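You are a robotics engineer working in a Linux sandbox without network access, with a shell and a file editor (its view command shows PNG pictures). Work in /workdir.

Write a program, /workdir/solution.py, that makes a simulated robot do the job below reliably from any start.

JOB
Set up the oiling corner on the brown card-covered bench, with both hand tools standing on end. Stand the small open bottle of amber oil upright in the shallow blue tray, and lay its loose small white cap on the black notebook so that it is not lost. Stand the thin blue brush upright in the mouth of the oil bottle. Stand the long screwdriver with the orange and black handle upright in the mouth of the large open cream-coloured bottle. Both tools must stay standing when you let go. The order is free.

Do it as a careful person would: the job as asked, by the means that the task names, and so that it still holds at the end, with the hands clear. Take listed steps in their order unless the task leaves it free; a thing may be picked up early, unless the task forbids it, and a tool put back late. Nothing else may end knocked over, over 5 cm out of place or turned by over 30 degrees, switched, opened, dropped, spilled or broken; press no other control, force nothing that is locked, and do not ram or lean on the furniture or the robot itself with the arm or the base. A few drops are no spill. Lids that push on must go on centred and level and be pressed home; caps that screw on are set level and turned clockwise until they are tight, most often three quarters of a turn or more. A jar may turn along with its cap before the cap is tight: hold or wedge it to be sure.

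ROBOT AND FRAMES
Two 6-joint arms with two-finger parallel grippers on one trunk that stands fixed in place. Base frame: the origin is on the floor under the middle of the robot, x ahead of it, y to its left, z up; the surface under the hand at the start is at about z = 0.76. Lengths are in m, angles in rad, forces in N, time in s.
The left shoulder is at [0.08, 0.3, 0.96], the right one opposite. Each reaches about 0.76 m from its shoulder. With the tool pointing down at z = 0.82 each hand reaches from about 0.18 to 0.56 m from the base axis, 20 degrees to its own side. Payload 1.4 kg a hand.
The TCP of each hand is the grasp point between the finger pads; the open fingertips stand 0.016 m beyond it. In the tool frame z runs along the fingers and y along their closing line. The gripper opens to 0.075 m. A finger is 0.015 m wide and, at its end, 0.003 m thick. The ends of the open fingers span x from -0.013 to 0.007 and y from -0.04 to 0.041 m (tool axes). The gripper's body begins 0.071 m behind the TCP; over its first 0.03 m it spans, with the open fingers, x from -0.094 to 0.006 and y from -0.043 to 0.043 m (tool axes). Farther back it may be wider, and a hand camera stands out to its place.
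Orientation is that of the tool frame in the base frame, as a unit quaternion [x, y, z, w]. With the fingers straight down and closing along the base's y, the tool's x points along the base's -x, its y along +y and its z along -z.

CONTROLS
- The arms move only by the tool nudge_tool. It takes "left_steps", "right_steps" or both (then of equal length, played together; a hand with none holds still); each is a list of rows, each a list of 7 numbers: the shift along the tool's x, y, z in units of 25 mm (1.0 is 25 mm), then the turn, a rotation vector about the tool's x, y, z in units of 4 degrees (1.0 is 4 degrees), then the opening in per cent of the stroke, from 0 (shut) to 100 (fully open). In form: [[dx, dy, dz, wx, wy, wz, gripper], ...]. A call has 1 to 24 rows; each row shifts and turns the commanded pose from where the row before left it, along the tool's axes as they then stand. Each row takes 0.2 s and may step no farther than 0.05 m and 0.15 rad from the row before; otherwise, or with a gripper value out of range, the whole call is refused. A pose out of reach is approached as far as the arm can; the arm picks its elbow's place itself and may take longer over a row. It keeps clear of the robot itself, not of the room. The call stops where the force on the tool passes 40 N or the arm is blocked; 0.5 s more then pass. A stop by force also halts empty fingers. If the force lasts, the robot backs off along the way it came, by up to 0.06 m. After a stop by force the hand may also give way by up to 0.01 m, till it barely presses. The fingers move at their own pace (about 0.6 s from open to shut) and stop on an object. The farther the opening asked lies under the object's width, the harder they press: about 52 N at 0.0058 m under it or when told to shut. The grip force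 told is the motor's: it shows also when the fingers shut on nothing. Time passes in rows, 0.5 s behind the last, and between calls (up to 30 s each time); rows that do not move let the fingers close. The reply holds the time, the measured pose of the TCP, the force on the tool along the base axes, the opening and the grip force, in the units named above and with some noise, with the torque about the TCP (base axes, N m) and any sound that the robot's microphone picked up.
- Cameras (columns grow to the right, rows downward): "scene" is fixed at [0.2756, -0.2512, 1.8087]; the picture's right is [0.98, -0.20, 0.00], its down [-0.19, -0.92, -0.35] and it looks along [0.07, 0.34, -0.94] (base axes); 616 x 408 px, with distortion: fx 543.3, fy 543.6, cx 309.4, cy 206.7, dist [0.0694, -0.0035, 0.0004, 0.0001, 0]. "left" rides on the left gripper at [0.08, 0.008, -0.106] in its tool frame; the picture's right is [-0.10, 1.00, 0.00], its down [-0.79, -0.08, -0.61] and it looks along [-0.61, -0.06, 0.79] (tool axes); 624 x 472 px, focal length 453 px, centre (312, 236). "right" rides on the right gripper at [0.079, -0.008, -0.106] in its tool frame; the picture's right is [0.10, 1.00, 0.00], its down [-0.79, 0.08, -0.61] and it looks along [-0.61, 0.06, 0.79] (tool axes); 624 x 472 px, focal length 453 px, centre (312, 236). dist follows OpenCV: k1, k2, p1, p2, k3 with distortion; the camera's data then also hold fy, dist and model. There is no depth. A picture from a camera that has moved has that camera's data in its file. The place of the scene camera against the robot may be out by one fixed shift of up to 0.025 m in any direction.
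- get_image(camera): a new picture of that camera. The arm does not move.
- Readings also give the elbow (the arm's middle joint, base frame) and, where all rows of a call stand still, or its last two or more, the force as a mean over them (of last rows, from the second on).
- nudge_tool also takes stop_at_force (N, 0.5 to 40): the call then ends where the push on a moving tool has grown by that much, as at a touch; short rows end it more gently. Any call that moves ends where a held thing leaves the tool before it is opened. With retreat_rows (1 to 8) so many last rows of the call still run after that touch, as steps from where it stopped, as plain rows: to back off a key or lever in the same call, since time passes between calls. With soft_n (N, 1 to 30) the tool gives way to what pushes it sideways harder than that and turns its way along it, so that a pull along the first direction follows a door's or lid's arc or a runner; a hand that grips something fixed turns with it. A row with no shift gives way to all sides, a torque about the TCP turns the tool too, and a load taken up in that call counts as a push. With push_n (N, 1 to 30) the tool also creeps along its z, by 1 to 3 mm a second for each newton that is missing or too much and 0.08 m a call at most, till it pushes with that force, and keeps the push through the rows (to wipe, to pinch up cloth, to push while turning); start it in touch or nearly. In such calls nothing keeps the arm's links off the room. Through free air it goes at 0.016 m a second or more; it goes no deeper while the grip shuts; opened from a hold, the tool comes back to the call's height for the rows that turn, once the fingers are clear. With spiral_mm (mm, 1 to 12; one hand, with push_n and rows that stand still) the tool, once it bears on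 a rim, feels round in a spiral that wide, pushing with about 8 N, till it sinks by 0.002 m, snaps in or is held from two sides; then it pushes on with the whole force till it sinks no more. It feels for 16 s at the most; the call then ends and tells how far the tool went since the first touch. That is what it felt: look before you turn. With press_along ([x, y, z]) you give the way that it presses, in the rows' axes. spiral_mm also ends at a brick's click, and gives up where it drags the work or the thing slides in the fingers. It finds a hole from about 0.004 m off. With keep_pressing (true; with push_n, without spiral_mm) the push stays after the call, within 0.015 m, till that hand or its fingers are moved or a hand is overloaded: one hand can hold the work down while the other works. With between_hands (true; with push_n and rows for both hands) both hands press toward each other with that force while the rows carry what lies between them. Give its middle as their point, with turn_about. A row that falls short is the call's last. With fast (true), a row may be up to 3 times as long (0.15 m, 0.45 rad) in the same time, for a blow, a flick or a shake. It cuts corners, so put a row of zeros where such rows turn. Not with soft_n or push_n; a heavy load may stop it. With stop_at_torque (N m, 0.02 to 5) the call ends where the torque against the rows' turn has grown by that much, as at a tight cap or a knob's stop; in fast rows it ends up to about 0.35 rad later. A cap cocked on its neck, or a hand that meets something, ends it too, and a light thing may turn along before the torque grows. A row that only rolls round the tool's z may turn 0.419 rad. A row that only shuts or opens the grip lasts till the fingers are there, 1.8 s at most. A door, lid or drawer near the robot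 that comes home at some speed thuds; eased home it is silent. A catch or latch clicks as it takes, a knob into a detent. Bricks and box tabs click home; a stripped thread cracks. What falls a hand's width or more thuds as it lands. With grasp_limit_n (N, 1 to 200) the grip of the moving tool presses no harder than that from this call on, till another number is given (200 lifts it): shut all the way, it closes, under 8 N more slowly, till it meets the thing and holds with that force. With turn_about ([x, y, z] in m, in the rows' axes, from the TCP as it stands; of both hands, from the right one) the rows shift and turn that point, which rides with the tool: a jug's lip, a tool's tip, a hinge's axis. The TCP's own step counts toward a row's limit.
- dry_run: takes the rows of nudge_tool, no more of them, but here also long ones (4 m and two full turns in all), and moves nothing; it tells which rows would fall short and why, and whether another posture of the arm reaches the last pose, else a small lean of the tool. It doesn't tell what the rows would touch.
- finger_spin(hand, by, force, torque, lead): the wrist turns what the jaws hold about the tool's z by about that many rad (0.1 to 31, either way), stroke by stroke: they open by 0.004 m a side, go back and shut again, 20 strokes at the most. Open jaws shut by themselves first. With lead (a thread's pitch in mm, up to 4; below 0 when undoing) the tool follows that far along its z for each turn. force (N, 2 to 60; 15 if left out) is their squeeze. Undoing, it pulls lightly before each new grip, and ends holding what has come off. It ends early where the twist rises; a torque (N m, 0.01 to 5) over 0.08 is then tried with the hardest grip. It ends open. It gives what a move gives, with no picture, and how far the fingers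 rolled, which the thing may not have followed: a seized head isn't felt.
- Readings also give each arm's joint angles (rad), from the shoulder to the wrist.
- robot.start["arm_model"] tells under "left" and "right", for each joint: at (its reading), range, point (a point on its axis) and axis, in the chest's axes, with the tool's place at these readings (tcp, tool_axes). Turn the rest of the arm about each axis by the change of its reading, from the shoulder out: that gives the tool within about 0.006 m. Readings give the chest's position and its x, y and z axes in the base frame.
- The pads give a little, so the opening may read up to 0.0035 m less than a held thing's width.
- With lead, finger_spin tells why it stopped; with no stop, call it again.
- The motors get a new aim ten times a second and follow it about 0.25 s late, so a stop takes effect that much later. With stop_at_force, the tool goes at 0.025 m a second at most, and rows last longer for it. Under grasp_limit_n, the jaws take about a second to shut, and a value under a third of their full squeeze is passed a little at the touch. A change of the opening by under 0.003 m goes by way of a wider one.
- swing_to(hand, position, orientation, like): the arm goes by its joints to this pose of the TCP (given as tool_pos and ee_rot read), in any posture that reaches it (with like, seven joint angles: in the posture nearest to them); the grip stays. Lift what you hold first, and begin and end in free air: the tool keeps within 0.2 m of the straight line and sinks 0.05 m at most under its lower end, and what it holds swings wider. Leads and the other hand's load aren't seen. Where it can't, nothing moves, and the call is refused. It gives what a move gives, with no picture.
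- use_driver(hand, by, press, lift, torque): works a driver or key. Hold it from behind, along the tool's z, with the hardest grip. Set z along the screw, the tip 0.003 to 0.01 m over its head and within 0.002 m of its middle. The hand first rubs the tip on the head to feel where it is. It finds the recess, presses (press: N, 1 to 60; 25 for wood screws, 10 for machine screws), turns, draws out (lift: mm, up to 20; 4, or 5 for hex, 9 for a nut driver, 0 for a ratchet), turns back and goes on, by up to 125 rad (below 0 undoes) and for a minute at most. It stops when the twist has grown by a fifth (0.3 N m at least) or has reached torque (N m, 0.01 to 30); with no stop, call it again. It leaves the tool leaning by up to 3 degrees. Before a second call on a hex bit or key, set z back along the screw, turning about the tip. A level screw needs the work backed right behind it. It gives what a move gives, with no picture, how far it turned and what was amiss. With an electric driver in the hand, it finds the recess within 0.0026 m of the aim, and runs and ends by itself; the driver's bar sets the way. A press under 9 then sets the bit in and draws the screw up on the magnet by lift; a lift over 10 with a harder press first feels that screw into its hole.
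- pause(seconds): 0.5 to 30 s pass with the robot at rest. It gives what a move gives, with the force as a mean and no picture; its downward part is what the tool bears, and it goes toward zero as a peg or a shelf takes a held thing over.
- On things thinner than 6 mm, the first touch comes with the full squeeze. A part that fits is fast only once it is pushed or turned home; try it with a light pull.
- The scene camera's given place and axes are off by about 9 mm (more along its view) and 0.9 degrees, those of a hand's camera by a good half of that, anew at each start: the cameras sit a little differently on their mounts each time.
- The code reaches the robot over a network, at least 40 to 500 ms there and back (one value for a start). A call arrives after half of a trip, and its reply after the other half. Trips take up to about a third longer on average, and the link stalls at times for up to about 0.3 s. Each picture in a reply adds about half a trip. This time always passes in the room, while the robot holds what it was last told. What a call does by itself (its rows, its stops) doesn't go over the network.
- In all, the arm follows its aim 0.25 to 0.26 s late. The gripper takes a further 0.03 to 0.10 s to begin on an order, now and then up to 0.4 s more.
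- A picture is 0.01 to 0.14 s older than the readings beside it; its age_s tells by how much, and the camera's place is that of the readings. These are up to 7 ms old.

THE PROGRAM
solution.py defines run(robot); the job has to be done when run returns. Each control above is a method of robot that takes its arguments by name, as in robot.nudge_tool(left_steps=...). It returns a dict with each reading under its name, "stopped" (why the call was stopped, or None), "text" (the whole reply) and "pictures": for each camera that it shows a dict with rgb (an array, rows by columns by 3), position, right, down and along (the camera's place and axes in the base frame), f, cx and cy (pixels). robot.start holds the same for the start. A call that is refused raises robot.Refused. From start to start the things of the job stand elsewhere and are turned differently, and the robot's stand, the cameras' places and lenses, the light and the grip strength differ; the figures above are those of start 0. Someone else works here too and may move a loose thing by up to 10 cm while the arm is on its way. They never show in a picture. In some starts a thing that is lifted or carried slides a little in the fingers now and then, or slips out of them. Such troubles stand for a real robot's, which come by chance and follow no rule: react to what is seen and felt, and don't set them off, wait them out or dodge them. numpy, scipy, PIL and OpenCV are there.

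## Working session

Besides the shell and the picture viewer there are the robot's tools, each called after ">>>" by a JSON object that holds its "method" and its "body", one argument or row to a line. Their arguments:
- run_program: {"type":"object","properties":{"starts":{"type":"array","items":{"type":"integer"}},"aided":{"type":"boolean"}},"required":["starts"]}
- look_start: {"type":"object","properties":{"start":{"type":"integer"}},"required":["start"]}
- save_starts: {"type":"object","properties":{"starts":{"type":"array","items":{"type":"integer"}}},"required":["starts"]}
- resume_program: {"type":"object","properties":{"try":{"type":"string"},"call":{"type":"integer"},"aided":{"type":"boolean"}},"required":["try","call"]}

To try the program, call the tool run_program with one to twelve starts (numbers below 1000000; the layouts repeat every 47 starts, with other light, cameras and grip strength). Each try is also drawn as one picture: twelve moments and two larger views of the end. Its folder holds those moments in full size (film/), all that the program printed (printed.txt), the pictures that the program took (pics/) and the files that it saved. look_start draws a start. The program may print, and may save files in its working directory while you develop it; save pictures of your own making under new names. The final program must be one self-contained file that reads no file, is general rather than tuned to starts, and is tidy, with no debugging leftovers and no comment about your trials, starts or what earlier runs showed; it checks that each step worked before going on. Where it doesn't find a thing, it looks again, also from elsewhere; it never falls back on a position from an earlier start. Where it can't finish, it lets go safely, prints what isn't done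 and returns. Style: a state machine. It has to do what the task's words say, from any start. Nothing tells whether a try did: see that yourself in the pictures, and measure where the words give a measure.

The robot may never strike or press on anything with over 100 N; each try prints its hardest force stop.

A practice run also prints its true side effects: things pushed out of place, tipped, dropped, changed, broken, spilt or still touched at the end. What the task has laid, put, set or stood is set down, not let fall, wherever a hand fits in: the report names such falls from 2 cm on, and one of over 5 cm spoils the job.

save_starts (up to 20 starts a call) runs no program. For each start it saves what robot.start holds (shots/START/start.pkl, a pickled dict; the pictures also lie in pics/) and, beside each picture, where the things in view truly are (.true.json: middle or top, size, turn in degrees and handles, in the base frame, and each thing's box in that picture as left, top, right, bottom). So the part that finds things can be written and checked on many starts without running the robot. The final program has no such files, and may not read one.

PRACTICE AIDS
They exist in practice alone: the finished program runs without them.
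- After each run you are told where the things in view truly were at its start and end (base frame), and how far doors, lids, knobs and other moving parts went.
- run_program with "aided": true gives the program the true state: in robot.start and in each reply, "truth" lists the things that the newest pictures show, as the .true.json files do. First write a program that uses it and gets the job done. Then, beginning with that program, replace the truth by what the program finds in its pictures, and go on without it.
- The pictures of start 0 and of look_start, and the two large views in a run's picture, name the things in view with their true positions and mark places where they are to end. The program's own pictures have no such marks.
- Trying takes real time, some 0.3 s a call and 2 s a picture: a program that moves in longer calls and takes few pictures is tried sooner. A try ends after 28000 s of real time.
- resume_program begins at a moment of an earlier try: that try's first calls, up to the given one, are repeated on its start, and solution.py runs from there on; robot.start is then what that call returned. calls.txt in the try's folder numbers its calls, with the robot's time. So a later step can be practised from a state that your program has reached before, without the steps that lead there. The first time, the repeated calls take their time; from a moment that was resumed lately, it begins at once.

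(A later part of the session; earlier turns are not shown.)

```bash
cd /workdir; ls runs | tail -20; cat tools/build.sh; cat tools/tail.py
```

```text
029_start1065
029_start1070
029_start1071
029_start1072
030_start1061
030_start2026
030_start2030
030_start2035
030_start2040
030_start2044
030_start2049
030_start2051
031_start2040
031_start3008
031_start3009
031_start3012
031_start3013
031_start3022
031_start3032
031_start5
#!/bin/bash
# build.sh [final]
cd /workdir; cat src/*.py > solution.py; [ "$1" = final ] || cat tools/tail.py >> solution.py; python -c "import ast;ast.parse(open('solution.py').read())" && wc -l solution.py


# ---- development only
import pickle,time as _time,traceback
_out=open('dev.txt','w'); _print=print
def print(*a,**k):
    _print(*a,file=_out,flush=True)
    if not(a[0].startswith(' ') or a[0].split()[0].isupper()): _print(*a)
_LOG=[]; _T0=_time.process_time(); _truth={}
_view0,_match0,_seek0=World.view,World.match,World.seek
def _view(self,camera,picture): self.report={}; self.last_view=_view0(self,camera,picture); return self.last_view
def _match(self,camera,view,name): r=_match0(self,camera,view,name); self.report[name]=(r[0],r[2],False); return r
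def _seek(self,view,name,anywhere):
    r=_seek0(self,view,name,anywhere); s,sh,_=self.report.get(name,(0,0,0))
    if r[0]>max(KINDS[name].sure+FIRST_SIGHT,s+.2): self.report[name]=(r[0],sh,True)
    elif anywhere: self.report[name]=(r[0],0,False)
    return r
World.view,World.match,World.seek=_view,_match,_seek
def _snap(W):
    d={k:copy.deepcopy(v) for k,v in W.__dict__.items() if k not in('state','held','mounts','kinds','last_view','mishaps','glue_home')}; d['glue_home']=W.glue_home and (W.glue_home.p,W.glue_home.r)
    d['state']={k:((v.p,v.r) if isinstance(v,Pose) else v) for k,v in W.state.items()}; d['mounts']={k:(v.p,v.r) for k,v in W.mounts.items()}
    d['held']={h:(n,g.p,g.r) for h,(n,g) in W.held.items()}; d['kinds']={n:(k is KINDS[n]) for n,k in W.kinds.items()}; return d
class _Robot:
    def __init__(s,r): s.r=r; s.start=r.start; s.Refused=r.Refused; s.n=0; s.t=0
    def nudge_tool(s,**k):
        s.n+=1; a=s.r.nudge_tool(**k); s.t=a['time']; s.last=a; _LOG.append(('reply',s.n,k,{x:y for x,y in a.items() if x not in('pictures','truth')}))
        if a['stopped'] or 'sound' in a['text'].lower() or 'short' in a['text'].lower(): print('      TEXT',[l for l in a['text'].split('\n') if not l.startswith(('left_','right_','chest','time'))])
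        return a
    def swing_to(s,**k):
        s.n+=1; print('      RELAX',k['hand']); return s.r.swing_to(**k)
    def get_image(s,**k):
        s.n+=1; a=s.r.get_image(**k); s.truth=a.get('truth'); s.pic=a['pictures'][k['camera']]; return a
def _look(self,camera,missing=()):
    before=_snap(self.world); seen=_look0(self,camera,missing); W=self.world; r=self.robot
    p={k:v for k,v in r.pic.items() if k!='rgb'}; p['jpg']=None
    i=sum(e[0]=='look' for e in _LOG); c=W.last_view.camera
    _LOG.append(('look',r.n,camera,list(missing),p,before,_snap(W),r.truth,seen.measured,(c.p,c.r)))
    print('   L%d c%d %s'%(i,r.n,camera[0]),' '.join('%s%s%.2f/%.1f'%(n[:3],'!' if m else '+' if n in seen.measured else '~' if n in seen.there else '-',sc,sh) for n,(sc,sh,m) in W.report.items() if m or sh>.2 and n in JOB_THINGS)); return seen
_look0=Job.look; Job.look=_look
def _wrap(n):
    f=getattr(Job,n)
    def g(self):
        m=self.move; print('%s %s c%d t%.0f cpu%.0f'%(n.upper(),self.name,self.robot.n,self.robot.t,_time.process_time()-_T0),('%s %s m%.2f w%d tilt%d'%(m.hand,m.name,m.merit,m.hold.width*1e3,np.degrees(np.arccos(-Planner(self.world,m.hand).grip_pose(m).r[2,2])))) if n=='reach' else ('width %.4f'%self.world.width[m.hand] if n in('carry','align','let_go') else ''),('lean %.1f'%np.degrees(self.lean('screwdriver'))) if n=='choose' and self.world.free('screwdriver') else '')
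        _LOG.append(('state',self.robot.n,n,self.name,_snap(self.world))); return f(self)
    g.__name__=n; setattr(Job,n,g)
for _n in 'survey choose find plan reach grasp carry align lower seat let_go recover rescue set_down'.split(): _wrap(_n)
def _settle(self,hand,tcp,tol,tries=6,pace=CLOSE):
    self.tr=[self.miss(hand,tcp)]; m=_settle0(self,hand,tcp,tol,tries,pace); print('      settle %.1f:'%(tol*1e3),' '.join('%.1f'%(x*1e3) for x in self.tr),'strain %.1f'%(self.strain(hand)*1e3),'err',(self.world.tcp(hand).step_to(tcp)[:3]*-1e3).round(1)); return m
def _glide(self,hand,tcp,pace=0.012):
    _glide0(self,hand,tcp,pace); self.tr=getattr(self,'tr',[])+[self.miss(hand,tcp)]
def _travel(self,hand,path,pace=None):
    q0,a0,h0=self.world.q[hand],self.aim[hand],self.heading[hand]
    try: _travel0(self,hand,path,pace)
    finally: _LOG.append(('move',self.robot.n,hand,q0,a0,h0,path[-1],self.aim[hand],self.heading[hand],self.world.q[hand],self.robot.last[hand+'_ft_force'],self.world.width[hand]))
_settle0,_glide0,_travel0=Arms.settle,Arms.glide,Arms.travel; Arms.settle,Arms.glide,Arms.travel=_settle,_glide,_travel
def run(robot):
    r=_Robot(robot)
    try: Job(r).run(); _print('end t%.0f calls %d cpu %.0f'%(r.t,r.n,_time.process_time()-_T0))
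    except Exception: traceback.print_exc(file=__import__('sys').stdout)
    finally: pickle.dump(_LOG,open('log.pkl','wb'))
```

```bash
cd /workdir; cat src/g_job.py
```

```text
# ------------------------------------------------------------------ the job

STEPS = {"cap": "laying the white cap on the notebook", "oil": "standing the oil bottle in the tray",
         "brush": "standing the brush in the oil bottle", "screwdriver": "standing the screwdriver in the cream bottle"}
FROM_ABOVE, FROM_ASIDE = np.radians([40, 80]), np.radians([22, 55])
# A tool stands in its bottle up to the first lean; beyond the second the screwdriver is straightened.
STANDING, ASKEW = np.radians([23, 7])
MOST_RESEATS, MOST_FAILURES, MOST_ROUNDS = 4, 6, 45


def parked(hand):
    return backward(hand, Pose([0.24, 0.52 * SIDE[hand], 1.04], spin(2, 0.9 * SIDE[hand]) @ spin(1, 2.75)))


class Job:
    """The state machine. Each state is a method that returns the next one, and raises Trouble if its step failed."""

    def __init__(self, robot):
        self.robot, self.world = robot, World(robot.start)
        self.arms = Arms(robot, self.world)
        self.done, self.given_up, self.in_sight, self.doubted = set(), set(), set(), set()
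        self.failures, self.cramped, self.prepared, self.placed = (collections.Counter() for _ in range(4))
        self.name = self.move = self.way_out = self.glue_left = None
        self.rounds, self.setbacks, self.views = 0, 0, []
        self.rechecked = self.lifting = False

    def run(self):
        state = self.clear_the_view
        while state:
            try:
                state = state()
            except Trouble as trouble:
                print(f"{state.__name__}: {trouble}")
                self.failures[self.name] += 1
                self.rounds, self.setbacks = self.rounds + 1, self.setbacks + 1
                if self.move:
                    self.shun_pose()
                state = self.recover if self.rounds < MOST_ROUNDS + 8 else None
        for name, step in STEPS.items():
            if name not in self.done:
                print("Not done:", step)

    def shun_pose(self):
        """Should this step have to be repeated, let it rather be with the hand in another pose."""
        self.world.mishaps.append((self.move.hand, self.world.tcp(self.move.hand)))

    # ---- looking and going

    def look(self, camera, missing=()):
        return self.world.observe(camera, self.robot.get_image(camera=camera)["pictures"][camera], missing)

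    def look_over(self):
        self.in_sight = self.look("scene", [name for name in KINDS if name not in self.world.kinds]).measured

    def points_of(self, name):
        """Points that should be in a picture of a thing."""
        kind = self.world.kinds[name]
        ends = np.array([kind.points.min(0), kind.points.max(0)]) - kind.middle
        return self.world[name].to_world(kind.middle + ends * ([1, 0, 0] if name in TOOLS else [0.5, 0, 1]))

    def look_at(self, hands, points, elevations, names, reserved=NO_BALLS, missing=()):
        """Take a picture of some points from a viewpoint unlike those in self.views; returns the things seen."""
        options = [view for hand in hands
                   for view in Planner(self.world, hand, reserved).viewpoints(points, elevations, self.views, names)]
        for _, hand, q, way in sorted(options, key=lambda view: -view[0]):
            route = Planner(self.world, hand).free_route(q, hand_balls(STROKE))
            if route is not None:
                self.arms.grip(hand, STROKE)
                self.arms.travel(hand, route)
                self.views.append((q, way))
                return self.look(hand, missing).measured
        return set()

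    def inspect(self, name):
        """Whether a hand's camera finds a thing about where it is expected; a standing tool is measured twice."""
        self.views, standing, sightings = [], self.world.free(name), 0
        for _ in range(4):
            names = [name, GOALS[name].support] if standing else [name]
            sightings += name in self.look_at(SIDE, self.points_of(name), FROM_ASIDE if standing else FROM_ABOVE, names)
            if sightings > standing:
                break
        return sightings > 0

    def search_for(self, name):
        """Look for a thing all over the bench, and for a tool also in its bottle."""
        self.world.forget(name)
        self.park()
        if name in self.look("scene", [name]).measured:
            return True
        if name in TOOLS and GOALS[name].support in self.world.kinds:
            self.world.stand(name, GOALS[name].placed(self.world)[0])
            if self.inspect(name):
                return True
            self.world.forget(name)
        for x, y in ((0.35, -0.1), (0.52, -0.2), (0.35, 0.15), (0.5, 0.0), (0.62, -0.25), (0.32, -0.28)):
            self.views = []
            if name in self.look_at(SIDE, np.array([[x, y, BENCH + 0.05]]), FROM_ABOVE, [], missing=[name]):
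                return True
        return False

    def park(self, hands=SIDE):
        """Bring empty hands out of the way, one after the other."""
        for hand in list(hands) * 2:
            if norm(self.world.q[hand] - parked(hand)) > 0.1:
                route = Planner(self.world, hand).free_route(parked(hand), self.world.tool_balls(hand))
                if route is not None:
                    self.arms.travel(hand, route)
        if any(norm(self.world.q[hand] - parked(hand)) > 0.1 for hand in hands):
            raise Trouble("no clear way to the side")

    def lean(self, name):
        return np.arccos(np.clip(-self.world[name].r[2, 0], -1, 1))

    def in_place(self, name):
        world, support = self.world, GOALS[name].support
        if name not in world.kinds or support not in world.kinds:
            return False
        if name not in TOOLS:
            return world.inside(support, world[name].p[None], 0.02)[0]
        point, height = (BRUSH_END + 0.015, OIL_MOUTH) if name == "brush" else (0.0, GLUE_MOUTH)
        off = world[support].to_local(world[name].to_world(np.array([[point, 0, 0]])))[0] - UP * height
        return norm(off[:2]) < 0.013 and abs(off[2]) < 0.012 and self.lean(name) < STANDING

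    def check_surroundings(self):
        """Make sure that the thing to be taken is still there, and that none of its neighbours has been moved."""
        world, name = self.world, self.move.name
        scene, close = self.look("scene"), self.look(self.move.hand)
        if name not in scene.there | close.there:
            raise Trouble(f"the {KINDS[name].label} is not where it was")
        for near in (scene.gone | close.gone) & set(JOB_THINGS) - scene.there - close.there - self.doubted:
            if norm(world[near].p - world[name].p) < 0.25:
                self.doubted.add(near)
                raise Trouble(f"the {KINDS[near].label} seems to have been moved")

    def holds(self, hold):
        """Whether the opening of the fingers is that of this hold."""
        return max(hold.width - 0.0075, 0.003) < self.world.width[self.move.hand] < hold.width + 0.005

    def check_hold(self):
        if not self.holds(self.move.hold):
            raise Trouble(f"the fingers don't hold the {KINDS[self.move.name].label}")

    def end_pose(self, height):
        """The TCP's pose with the held thing at some height over its end."""
        move = self.move
        return move.goal.placed(self.world)[move.end].shifted(UP * height) @ self.world.held[move.hand][1].inverse()

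    def watch(self):
        """Measure the held thing against its goal with the other hand's camera, from two sides."""
        world, move = self.world, self.move
        end = move.goal.placed(world)[move.end]
        points = np.vstack([self.points_of(move.name).mean(0), self.points_of(move.name)[1], end.p])
        if move.name in TOOLS and move.goal.on_end:
            points[2, 2] = self.points_of(move.goal.support)[1, 2]
            points[1, 2] = max(points[1:, 2])
        down, balls = self.end_pose(0.0), hand_balls(move.hold.opening)
        sweep = [world.arm_balls(move.hand, world.joints_for(move.hand, down.shifted(shift)), balls)
                 for shift in (0.0, 0.05 * UP, -APPROACH * down.r[:, 2])]
        reserved, names = np.vstack([np.column_stack(balls) for balls in sweep]), [move.name, move.goal.support]
        self.views = self.views[-1:]
        sightings = [self.look("scene").there] + [self.look(other(move.hand)).measured for _ in self.views]
        needed = 2 if move.goal.support in ("tray", "oil", "glue") else 0
        for _ in range(4):
            goal_seen = move.goal.support is None or any(move.goal.support in seen for seen in sightings)
            if goal_seen and sum(move.name in seen for seen in sightings[1:]) >= needed:
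                break
            sightings.append(self.look_at([other(move.hand)], points, FROM_ASIDE, names, reserved))
        self.check_hold()
        for name in names[not move.goal.on_end:]:
            if name and not any(name in seen for seen in sightings):
                raise Trouble(f"the {KINDS[name].label} is not to be seen at the goal")

    # ---- states

    def clear_the_view(self):
        for hand in SIDE:
            self.world.view(hand, self.robot.start["pictures"][hand])
            raised = self.world.q[hand] - [0, 0.38, 0, 0, 0, 0]
            self.arms.travel(hand, np.linspace(self.world.q[hand], raised, 10))
            self.arms.travel(hand, np.linspace(raised, parked(hand), 30))
        return self.survey

    def survey(self):
        """Find the things, then look at them with both hands, which shows the errors of the arms and cameras."""
        for _ in range(2):
            self.look_over()
        for name in JOB_THINGS:
            if name not in self.world.kinds:
                self.search_for(name)
        sights = [name for name in ("tray", "glue", "brush", "oil", "screwdriver") if name in self.world.kinds]
        for hand in SIDE:
            self.park()
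            self.views = []
            for k, name in enumerate(2 * sights):
                if k < len(sights) or self.world.unsure(hand):
                    self.look_at([hand], self.points_of(name), FROM_ABOVE, [name])
        if self.world.bench_edges is None:
            self.world.outline_bench()
        if any(map(self.world.unsure, SIDE)):
            raise Trouble("a hand's camera does not find the things")
        return self.choose

    def choose(self):
        """Pick the next step. The tools wait for the oil bottle, and a step that keeps failing waits for the others.
        At the end all are checked once more."""
        self.move, self.rounds = None, self.rounds + 1
        self.park()
        self.look_over()
        self.done = {name for name in self.done if self.in_place(name)}
        if self.done | self.given_up == set(STEPS) and not self.rechecked:
            self.done, self.given_up, self.rechecked = self.done & {self.name}, set(), True
        left = [name for name in STEPS if name not in self.done | self.given_up]
        if not left or self.rounds > MOST_ROUNDS:
            return None
        ready = [name for name in left if name not in TOOLS or "oil" not in left]
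        self.name = min(ready, key=lambda name: self.failures[name] // 3)
        return self.find

    def find(self):
        """Make sure of where the thing and its goal are, and see whether it is there already."""
        if self.failures[self.name] >= MOST_FAILURES or self.name == "brush" and "oil" not in self.done:
            self.given_up.add(self.name)
        for name in (GOALS[self.name].support, self.name):
            seen = name in self.in_sight and not self.world.free(name)
            if not (seen or name in self.world.kinds and self.inspect(name) or self.search_for(name)):
                raise Trouble(f"the {KINDS[name].label} is nowhere to be seen")
        askew = self.name == "screwdriver" and self.lean(self.name) > ASKEW and self.failures[self.name] < MOST_RESEATS
        if self.in_place(self.name) and not askew:
            self.done.add(self.name)
        return self.choose if self.name in self.done | self.given_up else self.plan

    def plan(self):
        """Choose a hand and a grip. Each time there was no room, the hand may pass things a little more closely."""
        world = self.world
        self.park()
        world.allowance = 0.001 * min(self.cramped[self.name], 3)
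        if "glue" in world.kinds and (self.glue_left is None or norm(world["glue"].p - self.glue_left.p) > 0.025):
            # The cream bottle belongs where it stood at first, or where someone else has put it since.
            world.glue_home = self.glue_left = world["glue"]
        if self.name == "screwdriver" and not world.free(self.name) and self.prepared[self.name] < 2:
            self.move = returning_move(world)
            if self.move:
                return self.reach
        self.move = best_move(world, self.name, RESEAT if self.in_place(self.name) else GOALS[self.name])
        merit = self.move.merit if self.move else -np.inf
        if merit < EASY and self.prepared[self.name] < 2 + (not self.move):
            self.move = preparing_move(world, self.name, merit + 0.25) or self.move
        if not self.move:
            self.cramped[self.name] += 1
            raise Trouble(f"there is no room for {STEPS[self.name]}")
        return self.reach

    def reach(self):
        """Bring the open fingers round the thing, looking on the way whether it is still there."""
        world, arms, move = self.world, self.arms, self.move
        planner = Planner(world, move.hand)
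        route, planned = planner.route_to_take(move), planner.grip_pose(move)
        if route is None:
            raise Trouble("no clear way to the " + KINDS[move.name].label)
        arms.grip(move.hand, move.hold.opening)
        arms.travel(move.hand, route)
        self.check_surroundings()
        for share, tolerance in ((1.0, 0.003), (0.4, 0.003), (0.15, 0.0017)):
            tcp = planner.grip_pose(move)
            if norm(planned.step_to(tcp) * [1, 1, 1, 0.1, 0.1, 0.1]) > 0.015 or planner.ease(
                    tcp[None], move.away, move.hold.opening, planner.obstacles())[0] < -0.15:
                raise Trouble(f"things have moved about the {KINDS[move.name].label}")
            arms.settle(move.hand, tcp.shifted(move.away * share), tolerance)
            self.way_out = move.hand, tcp.shifted(move.away)
            if share == 0.4 and move.name in self.look(move.hand).gone and move.name not in self.doubted:
                self.doubted.add(move.name)
                raise Trouble(f"the {KINDS[move.name].label} seems to have been moved")
        press = 0.0015 if move.name == "brush" and not world.free("brush") else 0.0
        if arms.settle(move.hand, tcp.shifted(-UP * press), 0.002 + press, 2, GENTLE) > 0.008:
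            raise Trouble("something is in the fingers' way")
        return self.grasp

    def grasp(self):
        world, arms, move = self.world, self.arms, self.move
        planner = Planner(world, move.hand)
        planned, lift = planner.grip_pose(move), planner.lift(move.name, move.goal)
        arms.grip(move.hand, 0, move.hold.squeeze)
        self.check_hold()
        short = world.tcp(move.hand).to_local(planned.p[None])[0] * [1, 0, 1]
        world.take(move.hand, move.name, (planned.inverse() @ world[move.name]).shifted(short))
        self.way_out, self.lifting = None, True
        arms.settle(move.hand, world.tcp(move.hand).shifted(lift), 0.004, 2)
        self.check_hold()
        self.lifting = False
        self.look(move.hand)
        return self.carry

    def carry(self):
        """Bring the held thing over the pose of its goal that suits the grip best."""
        world, move = self.world, self.move
        planner, grip = Planner(world, move.hand), world.held[move.hand][1]
        merits = planner.merits(move.name, move.hold, grip, move.goal, world.tcp(move.hand))
        best, way = -np.inf, None
        for end in np.argsort(-merits)[[0, 1, 3, 6, 10, 15]] if len(merits) > 15 else np.argsort(-merits):
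            if merits[end] > best:
                route = planner.carrying_route(move._replace(end=end), grip, world[move.name], 5)
                merit = merits[end] - planner.drawback(move, grip, route)
                if merit > best:
                    best, way, self.move = merit, route, move._replace(end=end)
        if way is None:
            raise Trouble(f"no clear way for the {KINDS[move.name].label}")
        self.arms.travel(move.hand, way)
        self.check_hold()
        self.look(move.hand)
        self.views = []
        return self.align

    def align(self):
        """Correct the held thing's pose over its goal until what is seen agrees with it."""
        world, move = self.world, self.move
        planner = Planner(world, move.hand)
        for _ in range(3):
            before = move.goal.placed(world)[move.end]
            self.watch()
            moved = norm(move.goal.placed(world)[move.end].p - before.p) > 0.012
            if moved or planner.ease_of_placing(move.name, move.hold, self.end_pose(0.0)[None], move.goal)[0] < -0.1:
                self.rounds += 1
                if self.rounds > MOST_ROUNDS:
                    break
                self.park([other(move.hand)])
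                return self.carry
            miss = self.arms.miss(move.hand, self.end_pose(move.goal.drop))
            self.arms.settle(move.hand, self.end_pose(move.goal.drop), 0.0015)
            if miss < 0.01 or not move.goal.on_end:
                return self.lower
        raise Trouble(f"the {KINDS[move.name].label} does not come to rest over its goal")

    def lower(self):
        """Lower the held thing in short stretches, making sure that it meets nothing on the way."""
        arms, move = self.arms, self.move
        self.way_out = move.hand, self.world.tcp(move.hand)
        for height in np.linspace(move.goal.drop, 0.009, 2 + int(move.goal.drop / 0.025))[1:]:
            if arms.settle(move.hand, self.end_pose(height), 0.002, 3) > 0.008:
                raise Trouble(f"the {KINDS[move.name].label} has met something")
        if move.name == "screwdriver" and move.goal.on_end:
            return self.seat
        tips_low = move.name in TOOLS + ("cap",) and not move.goal.on_end
        miss = arms.settle(move.hand, self.end_pose(0.002 * tips_low), 0.0015, 3 if move.goal.on_end else 2, GENTLE)
        if miss > 0.008 and move.goal.support and not self.setbacks:
            raise Trouble(f"the {KINDS[move.name].label} does not go all the way down")
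        self.check_hold()
        return self.let_go

    def seat(self):
        """Centre the screwdriver's collar by sight just above the rim, and press it lightly into the mouth."""
        self.watch()
        self.arms.settle(self.move.hand, self.end_pose(0.005), 0.0008, 8)
        self.arms.settle(self.move.hand, self.end_pose(-0.004), 0.001, 3)
        self.check_hold()
        self.shun_pose()
        return self.let_go

    def let_go(self):
        world, move = self.world, self.move
        tcp, pose = world.tcp(move.hand), move.goal.placed(world)[move.end]
        _, ways = Planner(world, move.hand).way_back(move.name, move.hold, tcp[None], move.goal)
        self.way_out = move.hand, tcp.shifted(ways[0])
        if not move.goal.on_end and self.arms.strain(move.hand) > 0.016:
            self.arms.relax(move.hand)
        self.arms.grip(move.hand, move.hold.opening)
        del world.held[move.hand]
        if move.goal.on_end:
            world.stand(move.name, pose.shifted(-UP * BRUSH_DROP * (move.name == "brush")))
        else:
            world.place(move.name, pose, 0.3)
        if move.name == "glue":
            self.glue_left = pose
        self.arms.glide(*self.way_out)
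        self.way_out, self.setbacks = None, 0
        if move.goal.support is None:
            self.prepared[self.name] += 1
        else:
            self.failures[self.name] += self.placed[self.name] > 0
            self.placed[self.name] += 1
        return self.choose

    def recover(self):
        """Back out of where the hand is. After several setbacks in a row, everything is measured anew."""
        if self.move and self.move.hand in self.world.held:
            return self.rescue
        way_out, self.way_out = self.way_out, None
        if self.move:
            self.arms.grip(self.move.hand, self.move.hold.opening)
        if way_out:
            self.arms.glide(*way_out)
        if self.setbacks % 4 == 3 or self.world.bench_edges is None:
            self.move = None
            self.park()
            self.world.unlearn()
            return self.survey
        return self.choose

    def rescue(self):
        """A thing that is still well held goes on to its goal once more, or is put aside."""
        world, move = self.world, self.move
        way_out, self.way_out = self.way_out, None
        self.arms.rest(move.hand)
        hold = next(filter(self.holds, [move.hold] + HOLDS[move.name]), None)
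        if not hold or self.lifting or move.goal is RESEAT or self.setbacks > 6 or self.rounds > MOST_ROUNDS:
            return self.set_down
        if hold is not move.hold:
            # The bottle has slid down, and the fingers have caught it by the neck.
            world.take(move.hand, move.name, world.held[move.hand][1] @ Pose(UP * (move.hold.along - hold.along)))
            self.move = move = move._replace(hold=hold)
        if way_out:
            self.arms.glide(*way_out)
        self.park([other(move.hand)])
        self.look("scene")
        if move.name != "glue" and (move.goal.support is None or self.failures[self.name] % 2 == 0):
            poses = spare_places(world, move.name)
            self.move = move._replace(goal=Goal(None, poses, 0.035, 3 * norm(poses.p - world[move.name].p)))
        return self.carry

    def set_down(self):
        """Lower what the fingers may still hold until it rests on something, and let go of it there."""
        world, arms, move = self.world, self.arms, self.move
        start, lost = world.tcp(move.hand), world.width[move.hand] < 0.003
        height = world[move.name].to_world(KINDS[move.name].points)[:, 2].min() - BENCH
        with contextlib.suppress(Trouble):
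            for depth in [] if lost else np.linspace(0, height, 2 + int(max(height, 0) / 0.012))[1:]:
                if arms.settle(move.hand, start.shifted(-UP * depth), 0.003, 2, GENTLE) > 0.007:
                    arms.relax(move.hand)
                    break
        del world.held[move.hand]
        tcp, pose = world.tcp(move.hand), world[move.name]
        planner = Planner(world, move.hand)
        ways = planner.way_out(tcp[None], move.hold.opening, planner.obstacles([move.name]), (0.5, 0, 1))[1]
        self.way_out, self.lifting = (move.hand, tcp.shifted(ways[0])), False
        if move.name == "glue":
            self.glue_left = pose
        if world.free(move.name):
            world.stand(move.name, pose)
        elif lost or move.name in TOOLS:
            world.forget(move.name)
        else:
            world.place(move.name, Pose([*pose.p[:2], world.floor_at(pose.p, move.name)], pose.r))
        return self.recover


def run(robot):
    Job(robot).run()
```

```bash
cd /workdir; grep -v "^      settle\|^   L" runs/031_start3008/dev.txt | cut -c1-200 | head -150
```

```text
SURVEY None c4 t9 cpu0  
CHOOSE None c30 t83 cpu24  
FIND cap c32 t89 cpu25  
PLAN cap c32 t89 cpu25  
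REACH cap c32 t89 cpu28 left cap m1.78 w28 tilt29 
GRASP cap c44 t111 cpu30  
CARRY cap c47 t116 cpu30 width 0.0268 
ALIGN cap c51 t123 cpu32 width 0.0268 
LOWER cap c54 t126 cpu32  
LET_GO cap c57 t131 cpu32 width 0.0268 
CHOOSE cap c59 t135 cpu32  
FIND cap c61 t140 cpu33  
CHOOSE cap c61 t140 cpu33  
FIND oil c62 t140 cpu33  
PLAN oil c62 t140 cpu33  
REACH oil c62 t140 cpu36 right oil m1.49 w22 tilt50 
GRASP oil c71 t157 cpu37  
CARRY oil c75 t162 cpu37 width 0.0212 
ALIGN oil c80 t174 cpu40 width 0.0212 
LOWER oil c87 t187 cpu42  
LET_GO oil c90 t191 cpu42 width 0.0212 
CHOOSE oil c92 t195 cpu42  
FIND oil c95 t205 cpu43  
CHOOSE oil c95 t205 cpu43  
FIND brush c96 t205 cpu44  
PLAN brush c96 t205 cpu44  
REACH brush c96 t205 cpu47 right brush m1.95 w9 tilt11 
GRASP brush c104 t222 cpu48  
CARRY brush c108 t227 cpu49 width 0.0076 
ALIGN brush c111 t232 cpu51 width 0.0076 
LOWER brush c114 t235 cpu51  
LET_GO brush c122 t243 cpu51 width 0.0076 
CHOOSE brush c124 t246 cpu51  
FIND brush c126 t252 cpu52  
PLAN brush c126 t252 cpu52  
REACH brush c126 t252 cpu53 right brush m1.74 w9 tilt34 
GRASP brush c133 t265 cpu54  
CARRY brush c137 t270 cpu55 width 0.0076 
ALIGN brush c143 t284 cpu57 width 0.0076 
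LOWER brush c151 t298 cpu58  
LET_GO brush c158 t308 cpu59 width 0.0076 
CHOOSE brush c160 t316 cpu59  
FIND oil c165 t331 cpu59  
PLAN oil c165 t331 cpu59  
REACH oil c165 t331 cpu65 left oil m1.92 w52 tilt40 
GRASP oil c176 t353 cpu66  
CARRY oil c180 t358 cpu66 width 0.0500 
ALIGN oil c183 t365 cpu69 width 0.0500 
LOWER oil c193 t382 cpu71  
LET_GO oil c197 t387 cpu71 width 0.0500 
CHOOSE oil c199 t390 cpu71  
FIND oil c202 t400 cpu71  
CHOOSE oil c202 t400 cpu71  
FIND brush c203 t400 cpu72  
PLAN brush c207 t412 cpu73  
REACH brush c209 t419 cpu78 left brush m0.98 w9 tilt43 
GRASP brush c218 t439 cpu79  
CARRY brush c223 t445 cpu79 width 0.0080 
ALIGN brush c225 t449 cpu81 width 0.0080 
LOWER brush c231 t462 cpu83  
LET_GO brush c237 t470 cpu83 width 0.0080 
CHOOSE brush c239 t473 cpu83  
FIND brush c243 t486 cpu83  
PLAN brush c247 t496 cpu84  
REACH brush c248 t502 cpu88 left brush m1.04 w9 tilt59 
GRASP brush c259 t522 cpu89  
CARRY brush c263 t527 cpu89 width 0.0076 
ALIGN brush c265 t531 cpu91 width 0.0076 
LOWER brush c271 t545 cpu92  
LET_GO brush c282 t557 cpu92 width 0.0076 
CHOOSE brush c284 t561 cpu92  
FIND oil c289 t576 cpu93  
PLAN oil c289 t576 cpu93  
REACH oil c289 t576 cpu99 left oil m1.78 w52 tilt49 
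GRASP oil c302 t602 cpu100  
CARRY oil c306 t606 cpu100 width 0.0504 
ALIGN oil c308 t611 cpu103 width 0.0504 
LOWER oil c318 t632 cpu105  
LET_GO oil c321 t636 cpu105 width 0.0504 
CHOOSE oil c323 t640 cpu105  
FIND oil c328 t656 cpu106  
CHOOSE oil c328 t656 cpu106  
FIND brush c329 t656 cpu106  
PLAN brush c340 t685 cpu110  
REACH brush c340 t685 cpu112 left brush m1.70 w9 tilt19 
GRASP brush c348 t701 cpu113  
CARRY brush c352 t705 cpu114 width 0.0076 
ALIGN brush c359 t721 cpu116 width 0.0076 
LOWER brush c361 t723 cpu116  
LET_GO brush c368 t730 cpu116 width 0.0076 
CHOOSE brush c370 t733 cpu116  
FIND brush c372 t739 cpu117  
PLAN brush c372 t739 cpu117  
REACH brush c372 t739 cpu118 left brush m1.77 w9 tilt35 
GRASP brush c380 t754 cpu120  
CARRY brush c383 t758 cpu120 width 0.0076 
ALIGN brush c389 t771 cpu122 width 0.0076 
LOWER brush c395 t782 cpu123  
LET_GO brush c403 t792 cpu123 width 0.0076 
CHOOSE brush c405 t796 cpu123  
FIND screwdriver c409 t808 cpu123  
PLAN screwdriver c409 t808 cpu123  
REACH screwdriver c409 t808 cpu125 right screwdriver m1.84 w32 tilt17 
GRASP screwdriver c418 t824 cpu126  
CARRY screwdriver c422 t828 cpu126 width 0.0320 
ALIGN screwdriver c428 t841 cpu128 width 0.0320 
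LOWER screwdriver c441 t860 cpu131  
SEAT screwdriver c447 t869 cpu131  
LET_GO screwdriver c464 t889 cpu133 width 0.0320 
CHOOSE screwdriver c466 t894 cpu133  lean 0.3
FIND screwdriver c471 t909 cpu133  
CHOOSE screwdriver c476 t919 cpu134  lean 1.8
FIND brush c478 t924 cpu135  
CHOOSE brush c483 t937 cpu136  lean 1.7
FIND cap c485 t943 cpu137  
CHOOSE cap c485 t943 cpu137  lean 1.7
FIND oil c486 t943 cpu137  
CHOOSE oil c486 t943 cpu137  lean 1.8
FIND screwdriver c487 t943 cpu137  
CHOOSE screwdriver c491 t954 cpu138  lean 1.9
```

```bash
cd /workdir; awk '/^REACH brush c126/,/^REACH brush c209/' runs/031_start3008/dev.txt | cut -c1-220; cat tools/lg.py; cat tools/t_truth.py; ls runs/031_start3008 runs/031_start3008/pics | head -30
```

```text
REACH brush c126 t252 cpu53 right brush m1.74 w9 tilt34 
   L38 c128 s tra+0.87/0.6 not+0.76/1.0 glu+0.93/1.0 oil+0.70/0.8 cap+0.93/1.0 bru+0.87/0.7
   L39 c129 r tra+0.99/0.5 not+0.86/0.6 oil+0.63/0.4 cap+0.63/0.8 bru+0.92/1.0
      settle 3.0: 1.7 strain 5.9 err [ 0.8 -1.6 -0.2]
      settle 3.0: 36.5 1.9 strain 2.6 err [-0.2 -1.9 -0.6]
   L40 c131 r tra+0.70/0.3 not+0.63/0.4 oil+0.50/0.3 cap-0.44/0.4 bru+0.89/1.0
      settle 1.7: 14.8 1.7 strain 2.9 err [-1.3 -0.5  0.8]
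      settle 3.5: 11.6 2.9 strain 5.6 err [-0.7 -1.2  2.6]
GRASP brush c133 t265 cpu54  
      settle 4.0: 40.0 7.1 1.0 strain 9.6 err [-0.  -0.9 -0.5]
   L41 c137 r tra+0.81/0.3 not+0.60/0.6 oil+0.67/0.4 cap-0.53/1.0
CARRY brush c137 t270 cpu55 width 0.0076 
   L42 c143 r glu+0.87/1.0 scr-0.51/0.3
ALIGN brush c143 t284 cpu57 width 0.0076 
   L43 c144 s tra+0.98/0.5 not+0.68/0.7 glu+0.94/1.0 oil+0.81/0.5 cap+0.94/0.9 scr+0.90/1.0
   L44 c146 l tra+0.97/0.7 glu+0.89/0.5 oil+0.83/0.9 bru+0.79/0.9
   L45 c148 l glu+0.72/0.3 oil+0.84/0.7 scr+0.65/0.8 bru+0.79/1.0
      settle 1.5: 6.9 3.7 2.1 1.3 strain 1.6 err [-0.6  0.4 -1.1]
LOWER brush c151 t298 cpu58  
      settle 2.0: 18.2 1.8 strain 6.6 err [ 0.1 -0.   1.8]
      settle 2.0: 21.0 0.9 strain 6.9 err [ 0.6  0.1 -0.7]
      settle 2.0: 18.5 0.5 strain 7.0 err [ 0.4 -0.   0.1]
      settle 2.0: 19.3 1.2 strain 4.3 err [-0.5 -0.3 -1.1]
      settle 2.0: 18.2 1.5 strain 5.4 err [-0.9  0.2  1.2]
      settle 1.5: 10.2 1.8 0.8 strain 3.4 err [-0.2  0.1 -0.5]
LET_GO brush c158 t308 cpu59 width 0.0076 
CHOOSE brush c160 t316 cpu59  
   L46 c165 s tra!0.94/0.9 not+0.76/1.0 glu+0.96/1.0 oil+0.48/0.7 cap+0.93/1.0 scr+0.90/1.0 bru+0.92/0.6
FIND oil c165 t331 cpu59  
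PLAN oil c165 t331 cpu59  
REACH oil c165 t331 cpu65 left oil m1.92 w52 tilt40 
   L47 c167 s not+1.00/0.6 glu+0.98/0.9 cap+0.92/1.0 scr+0.90/0.8
   L48 c168 l tra+0.66/0.3 oil+0.80/0.5 bru+0.73/0.8
      settle 3.0: 6.4 2.3 strain 6.5 err [-0.1 -0.6 -2.2]
      settle 3.0: 34.5 1.8 strain 9.1 err [0.  0.3 1.8]
   L49 c171 l tra+0.77/0.3 oil+0.78/0.4 bru+0.53/0.9
      settle 1.7: 16.5 5.4 2.8 1.1 strain 3.5 err [-0.7 -0.2 -0.3]
      settle 2.0: 9.2 2.6 1.0 strain 3.7 err [-1.   0.2  0.1]
GRASP oil c176 t353 cpu66  
      settle 4.0: 25.0 10.0 0.6 strain 13.8 err [ 0.5 -0.1  0.1]
   L50 c180 l tra+0.65/0.3 bru-0.41/1.0
CARRY oil c180 t358 cpu66 width 0.0500 
   L51 c183 l tra-0.58/0.3 bru-0.28/1.0
ALIGN oil c183 t365 cpu69 width 0.0500 
   L52 c184 s not+1.00/0.5 glu+0.98/0.9 cap+0.90/0.6 scr+0.88/0.9
   L53 c187 r tra+0.95/0.7 glu+0.82/0.3 oil+0.71/0.5 scr+0.88/0.4
   L54 c189 r tra+0.95/0.8 not+0.67/0.9 glu+0.92/0.4 oil+0.86/0.5 cap+0.67/0.7 scr+0.73/0.5
      settle 1.5: 3.7 2.1 2.2 2.8 1.4 strain 2.8 err [ 0.1 -1.4 -0.1]
LOWER oil c193 t382 cpu71  
      settle 2.0: 13.0 6.4 1.2 strain 3.7 err [ 0.4  0.7 -0.9]
      settle 2.0: 12.1 0.4 strain 3.6 err [-0.3  0.1  0. ]
      settle 1.5: 9.0 0.7 strain 3.1 err [ 0.4  0.1 -0.6]
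LET_GO oil c197 t387 cpu71 width 0.0500 
CHOOSE oil c199 t390 cpu71  
   L55 c202 s tra+0.98/0.9 not+0.76/1.0 glu+0.97/1.0 oil+0.79/0.7 cap+0.93/1.0 scr+0.89/1.0 bru+0.95/0.6
FIND oil c202 t400 cpu71  
CHOOSE oil c202 t400 cpu71  
   L56 c203 s tra+0.98/1.0 not+0.76/1.0 glu+0.96/1.0 oil+0.81/0.7 cap+0.93/1.0 scr+0.90/1.0 bru+0.95/0.7
FIND brush c203 t400 cpu72  
   L57 c205 l glu-0.48/0.3 oil+0.51/0.4 bru+1.00/0.7
   L58 c207 l glu+0.66/0.3 oil+0.67/0.4 scr+0.61/0.9 bru+0.93/0.9
PLAN brush c207 t412 cpu73  
REACH brush c209 t419 cpu78 left brush m0.98 w9 tilt43 
exec(open('/workdir/tools/dev.py').read())
class Run:
    def __init__(s,d):
        s.d='/workdir/runs/'+d if glob.glob('/workdir/runs/'+d) else sorted(glob.glob('/workdir/runs/'+d+'*'))[-1]; s.log=pickle.load(open(s.d+'/log.pkl','rb')); s.L=[e for e in s.log if e[0]=='look']; s.M=[e for e in s.log if e[0]=='move']; s.S=[e for e in s.log if e[0]=='state']
        s.pics=sorted(f for f in glob.glob(s.d+'/pics/*.png') if not f.split('/')[-1].startswith('000'))
    def pic(s,i): return dict(s.L[i][4],rgb=cv2.imread(s.pics[i])[...,::-1])
    def world(s,i,after=False): return restore(s.L[i][6 if after else 5])
    def truth(s,i): return {NAMES[t['name']]:t for t in s.L[i][7] or [] if t['name'] in NAMES and 'size' in t and not(t['name']=='lid' and t['centre'][2]>.94)}
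    def redo(s,i):
        W=s.world(i); seen=W.observe(s.L[i][2],s.pic(i),s.L[i][3]).measured; return W,seen
    def view(s,i):
        W=s.world(i,True); v=View(s.pic(i),Pose(*s.L[i][9])); v.judge_tones(W.cards.get(s.L[i][2])); return W,v
    def show(s,i,z=1): W,v=s.view(i); return label(overlay(v,{n:W[n] for n in W.kinds},z),'L%d'%i)
    def crop(s,i,n,size=260,span=None,lines=True): W,v=s.view(i); return label(crop(v,{n:W[n] for n in W.kinds},n,size,span,lines=lines),'L%d'%i)
def restore(d):
    W=World.__new__(World); W.__dict__.update(copy.deepcopy(d)); W.__dict__.setdefault("mishaps",[]); W.__dict__.setdefault("allowance",0.); W.glue_home=Pose(*W.glue_home) if getattr(W,"glue_home",None) else None; W.__dict__.setdefault("margins",dict(left=0,right=0)); W.__dict__.setdefault("taken_from",[np.array([.52,-.12,BENCH])]); W.state={k:Pose(*v) if isinstance(v,tuple) else v for k,v in d['state'].items()}; W.mounts={k:Pose(*v) for k,v in d['mounts'].items()}
    W.held={h:(n,Pose(p,r)) for h,(n,p,r) in d['held'].items()}; W.kinds={n:KINDS[n] if k else BRUSH_END_ONLY for n,k in d['kinds'].items()}
    if getattr(W,'bench_edges',None) is None and W.kinds: W.outline_bench()
    return W
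def rep(W,seen): return ' '.join('%s%s%.2f/%.1f'%(n[:3],'!' if m else '+' if n in seen else '-',sc,sh) for n,(sc,sh,m) in W.report.items() if sh>.2)
def save(ims,name,cols=5): cv2.imwrite(f'/workdir/viz/{name}.png',grid(ims,cols))
exec(open('/workdir/tools/lg.py').read())
# unplanned displacements, final state
for d in sorted(x.split('/')[-1] for a in sys.argv[1:] for x in glob.glob("/workdir/runs/"+a+("" if "start" in a else "*")) if glob.glob(x+"/log.pkl")):
    R=Run(d); last={}; print(d); was=set(); T={}
    for i in range(len(R.L)):
        for s in R.S:
            if (R.L[i-1][1] if i else 0)<=s[1]<R.L[i][1]: was|={v[0] for v in s[4]['held'].values()}
        now={v[0] for v in R.L[i][5]['held'].values()}; was|=now
        for n,t in R.truth(i).items():
            v=np.r_[t['centre'],t['yaw']]; T[n]=t
            if n in was:
                last[n]=v
                if n not in now: was.discard(n)
            elif n in last and (norm(v[:3]-last[n][:3])>.0015 or n in('glue','tray','notebook') and abs(v[3]-last[n][3])>1.5):
                st=[s for s in R.S if s[1]<R.L[i][1]][-1]
                print('  L%d c%d %s/%s'%(i,R.L[i][1],st[2],st[3]),n,v,'d',((v-last[n])*[1e3,1e3,1e3,1]).round(0)); last[n]=v
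            last.setdefault(n,v)
    c=lambda n:np.array(T[n]['centre'])
    print('  END oil-tray',((c('oil')-c('tray'))*1e3)[:2],'cap-nb',((c('cap')-c('notebook'))*1e3),'brush',((c('brush')-c('oil'))*1e3),T['brush']['tilt'],'scr',((c('screwdriver')-c('glue'))*1e3),T['screwdriver']['tilt'])
runs/031_start3008:
calls.txt
dev.txt
film
film.png
log.pkl
pics
printed.txt
solution.py

runs/031_start3008/pics:
000_left.json
000_left.png
000_right.json
000_right.png
000_scene.json
000_scene.png
006_scene.json
006_scene.png
007_scene.json
007_scene.png
009_left.json
009_left.png
013_left.json
013_left.png
016_left.json
016_left.png
018_left.json
018_left.png
021_left.json
```

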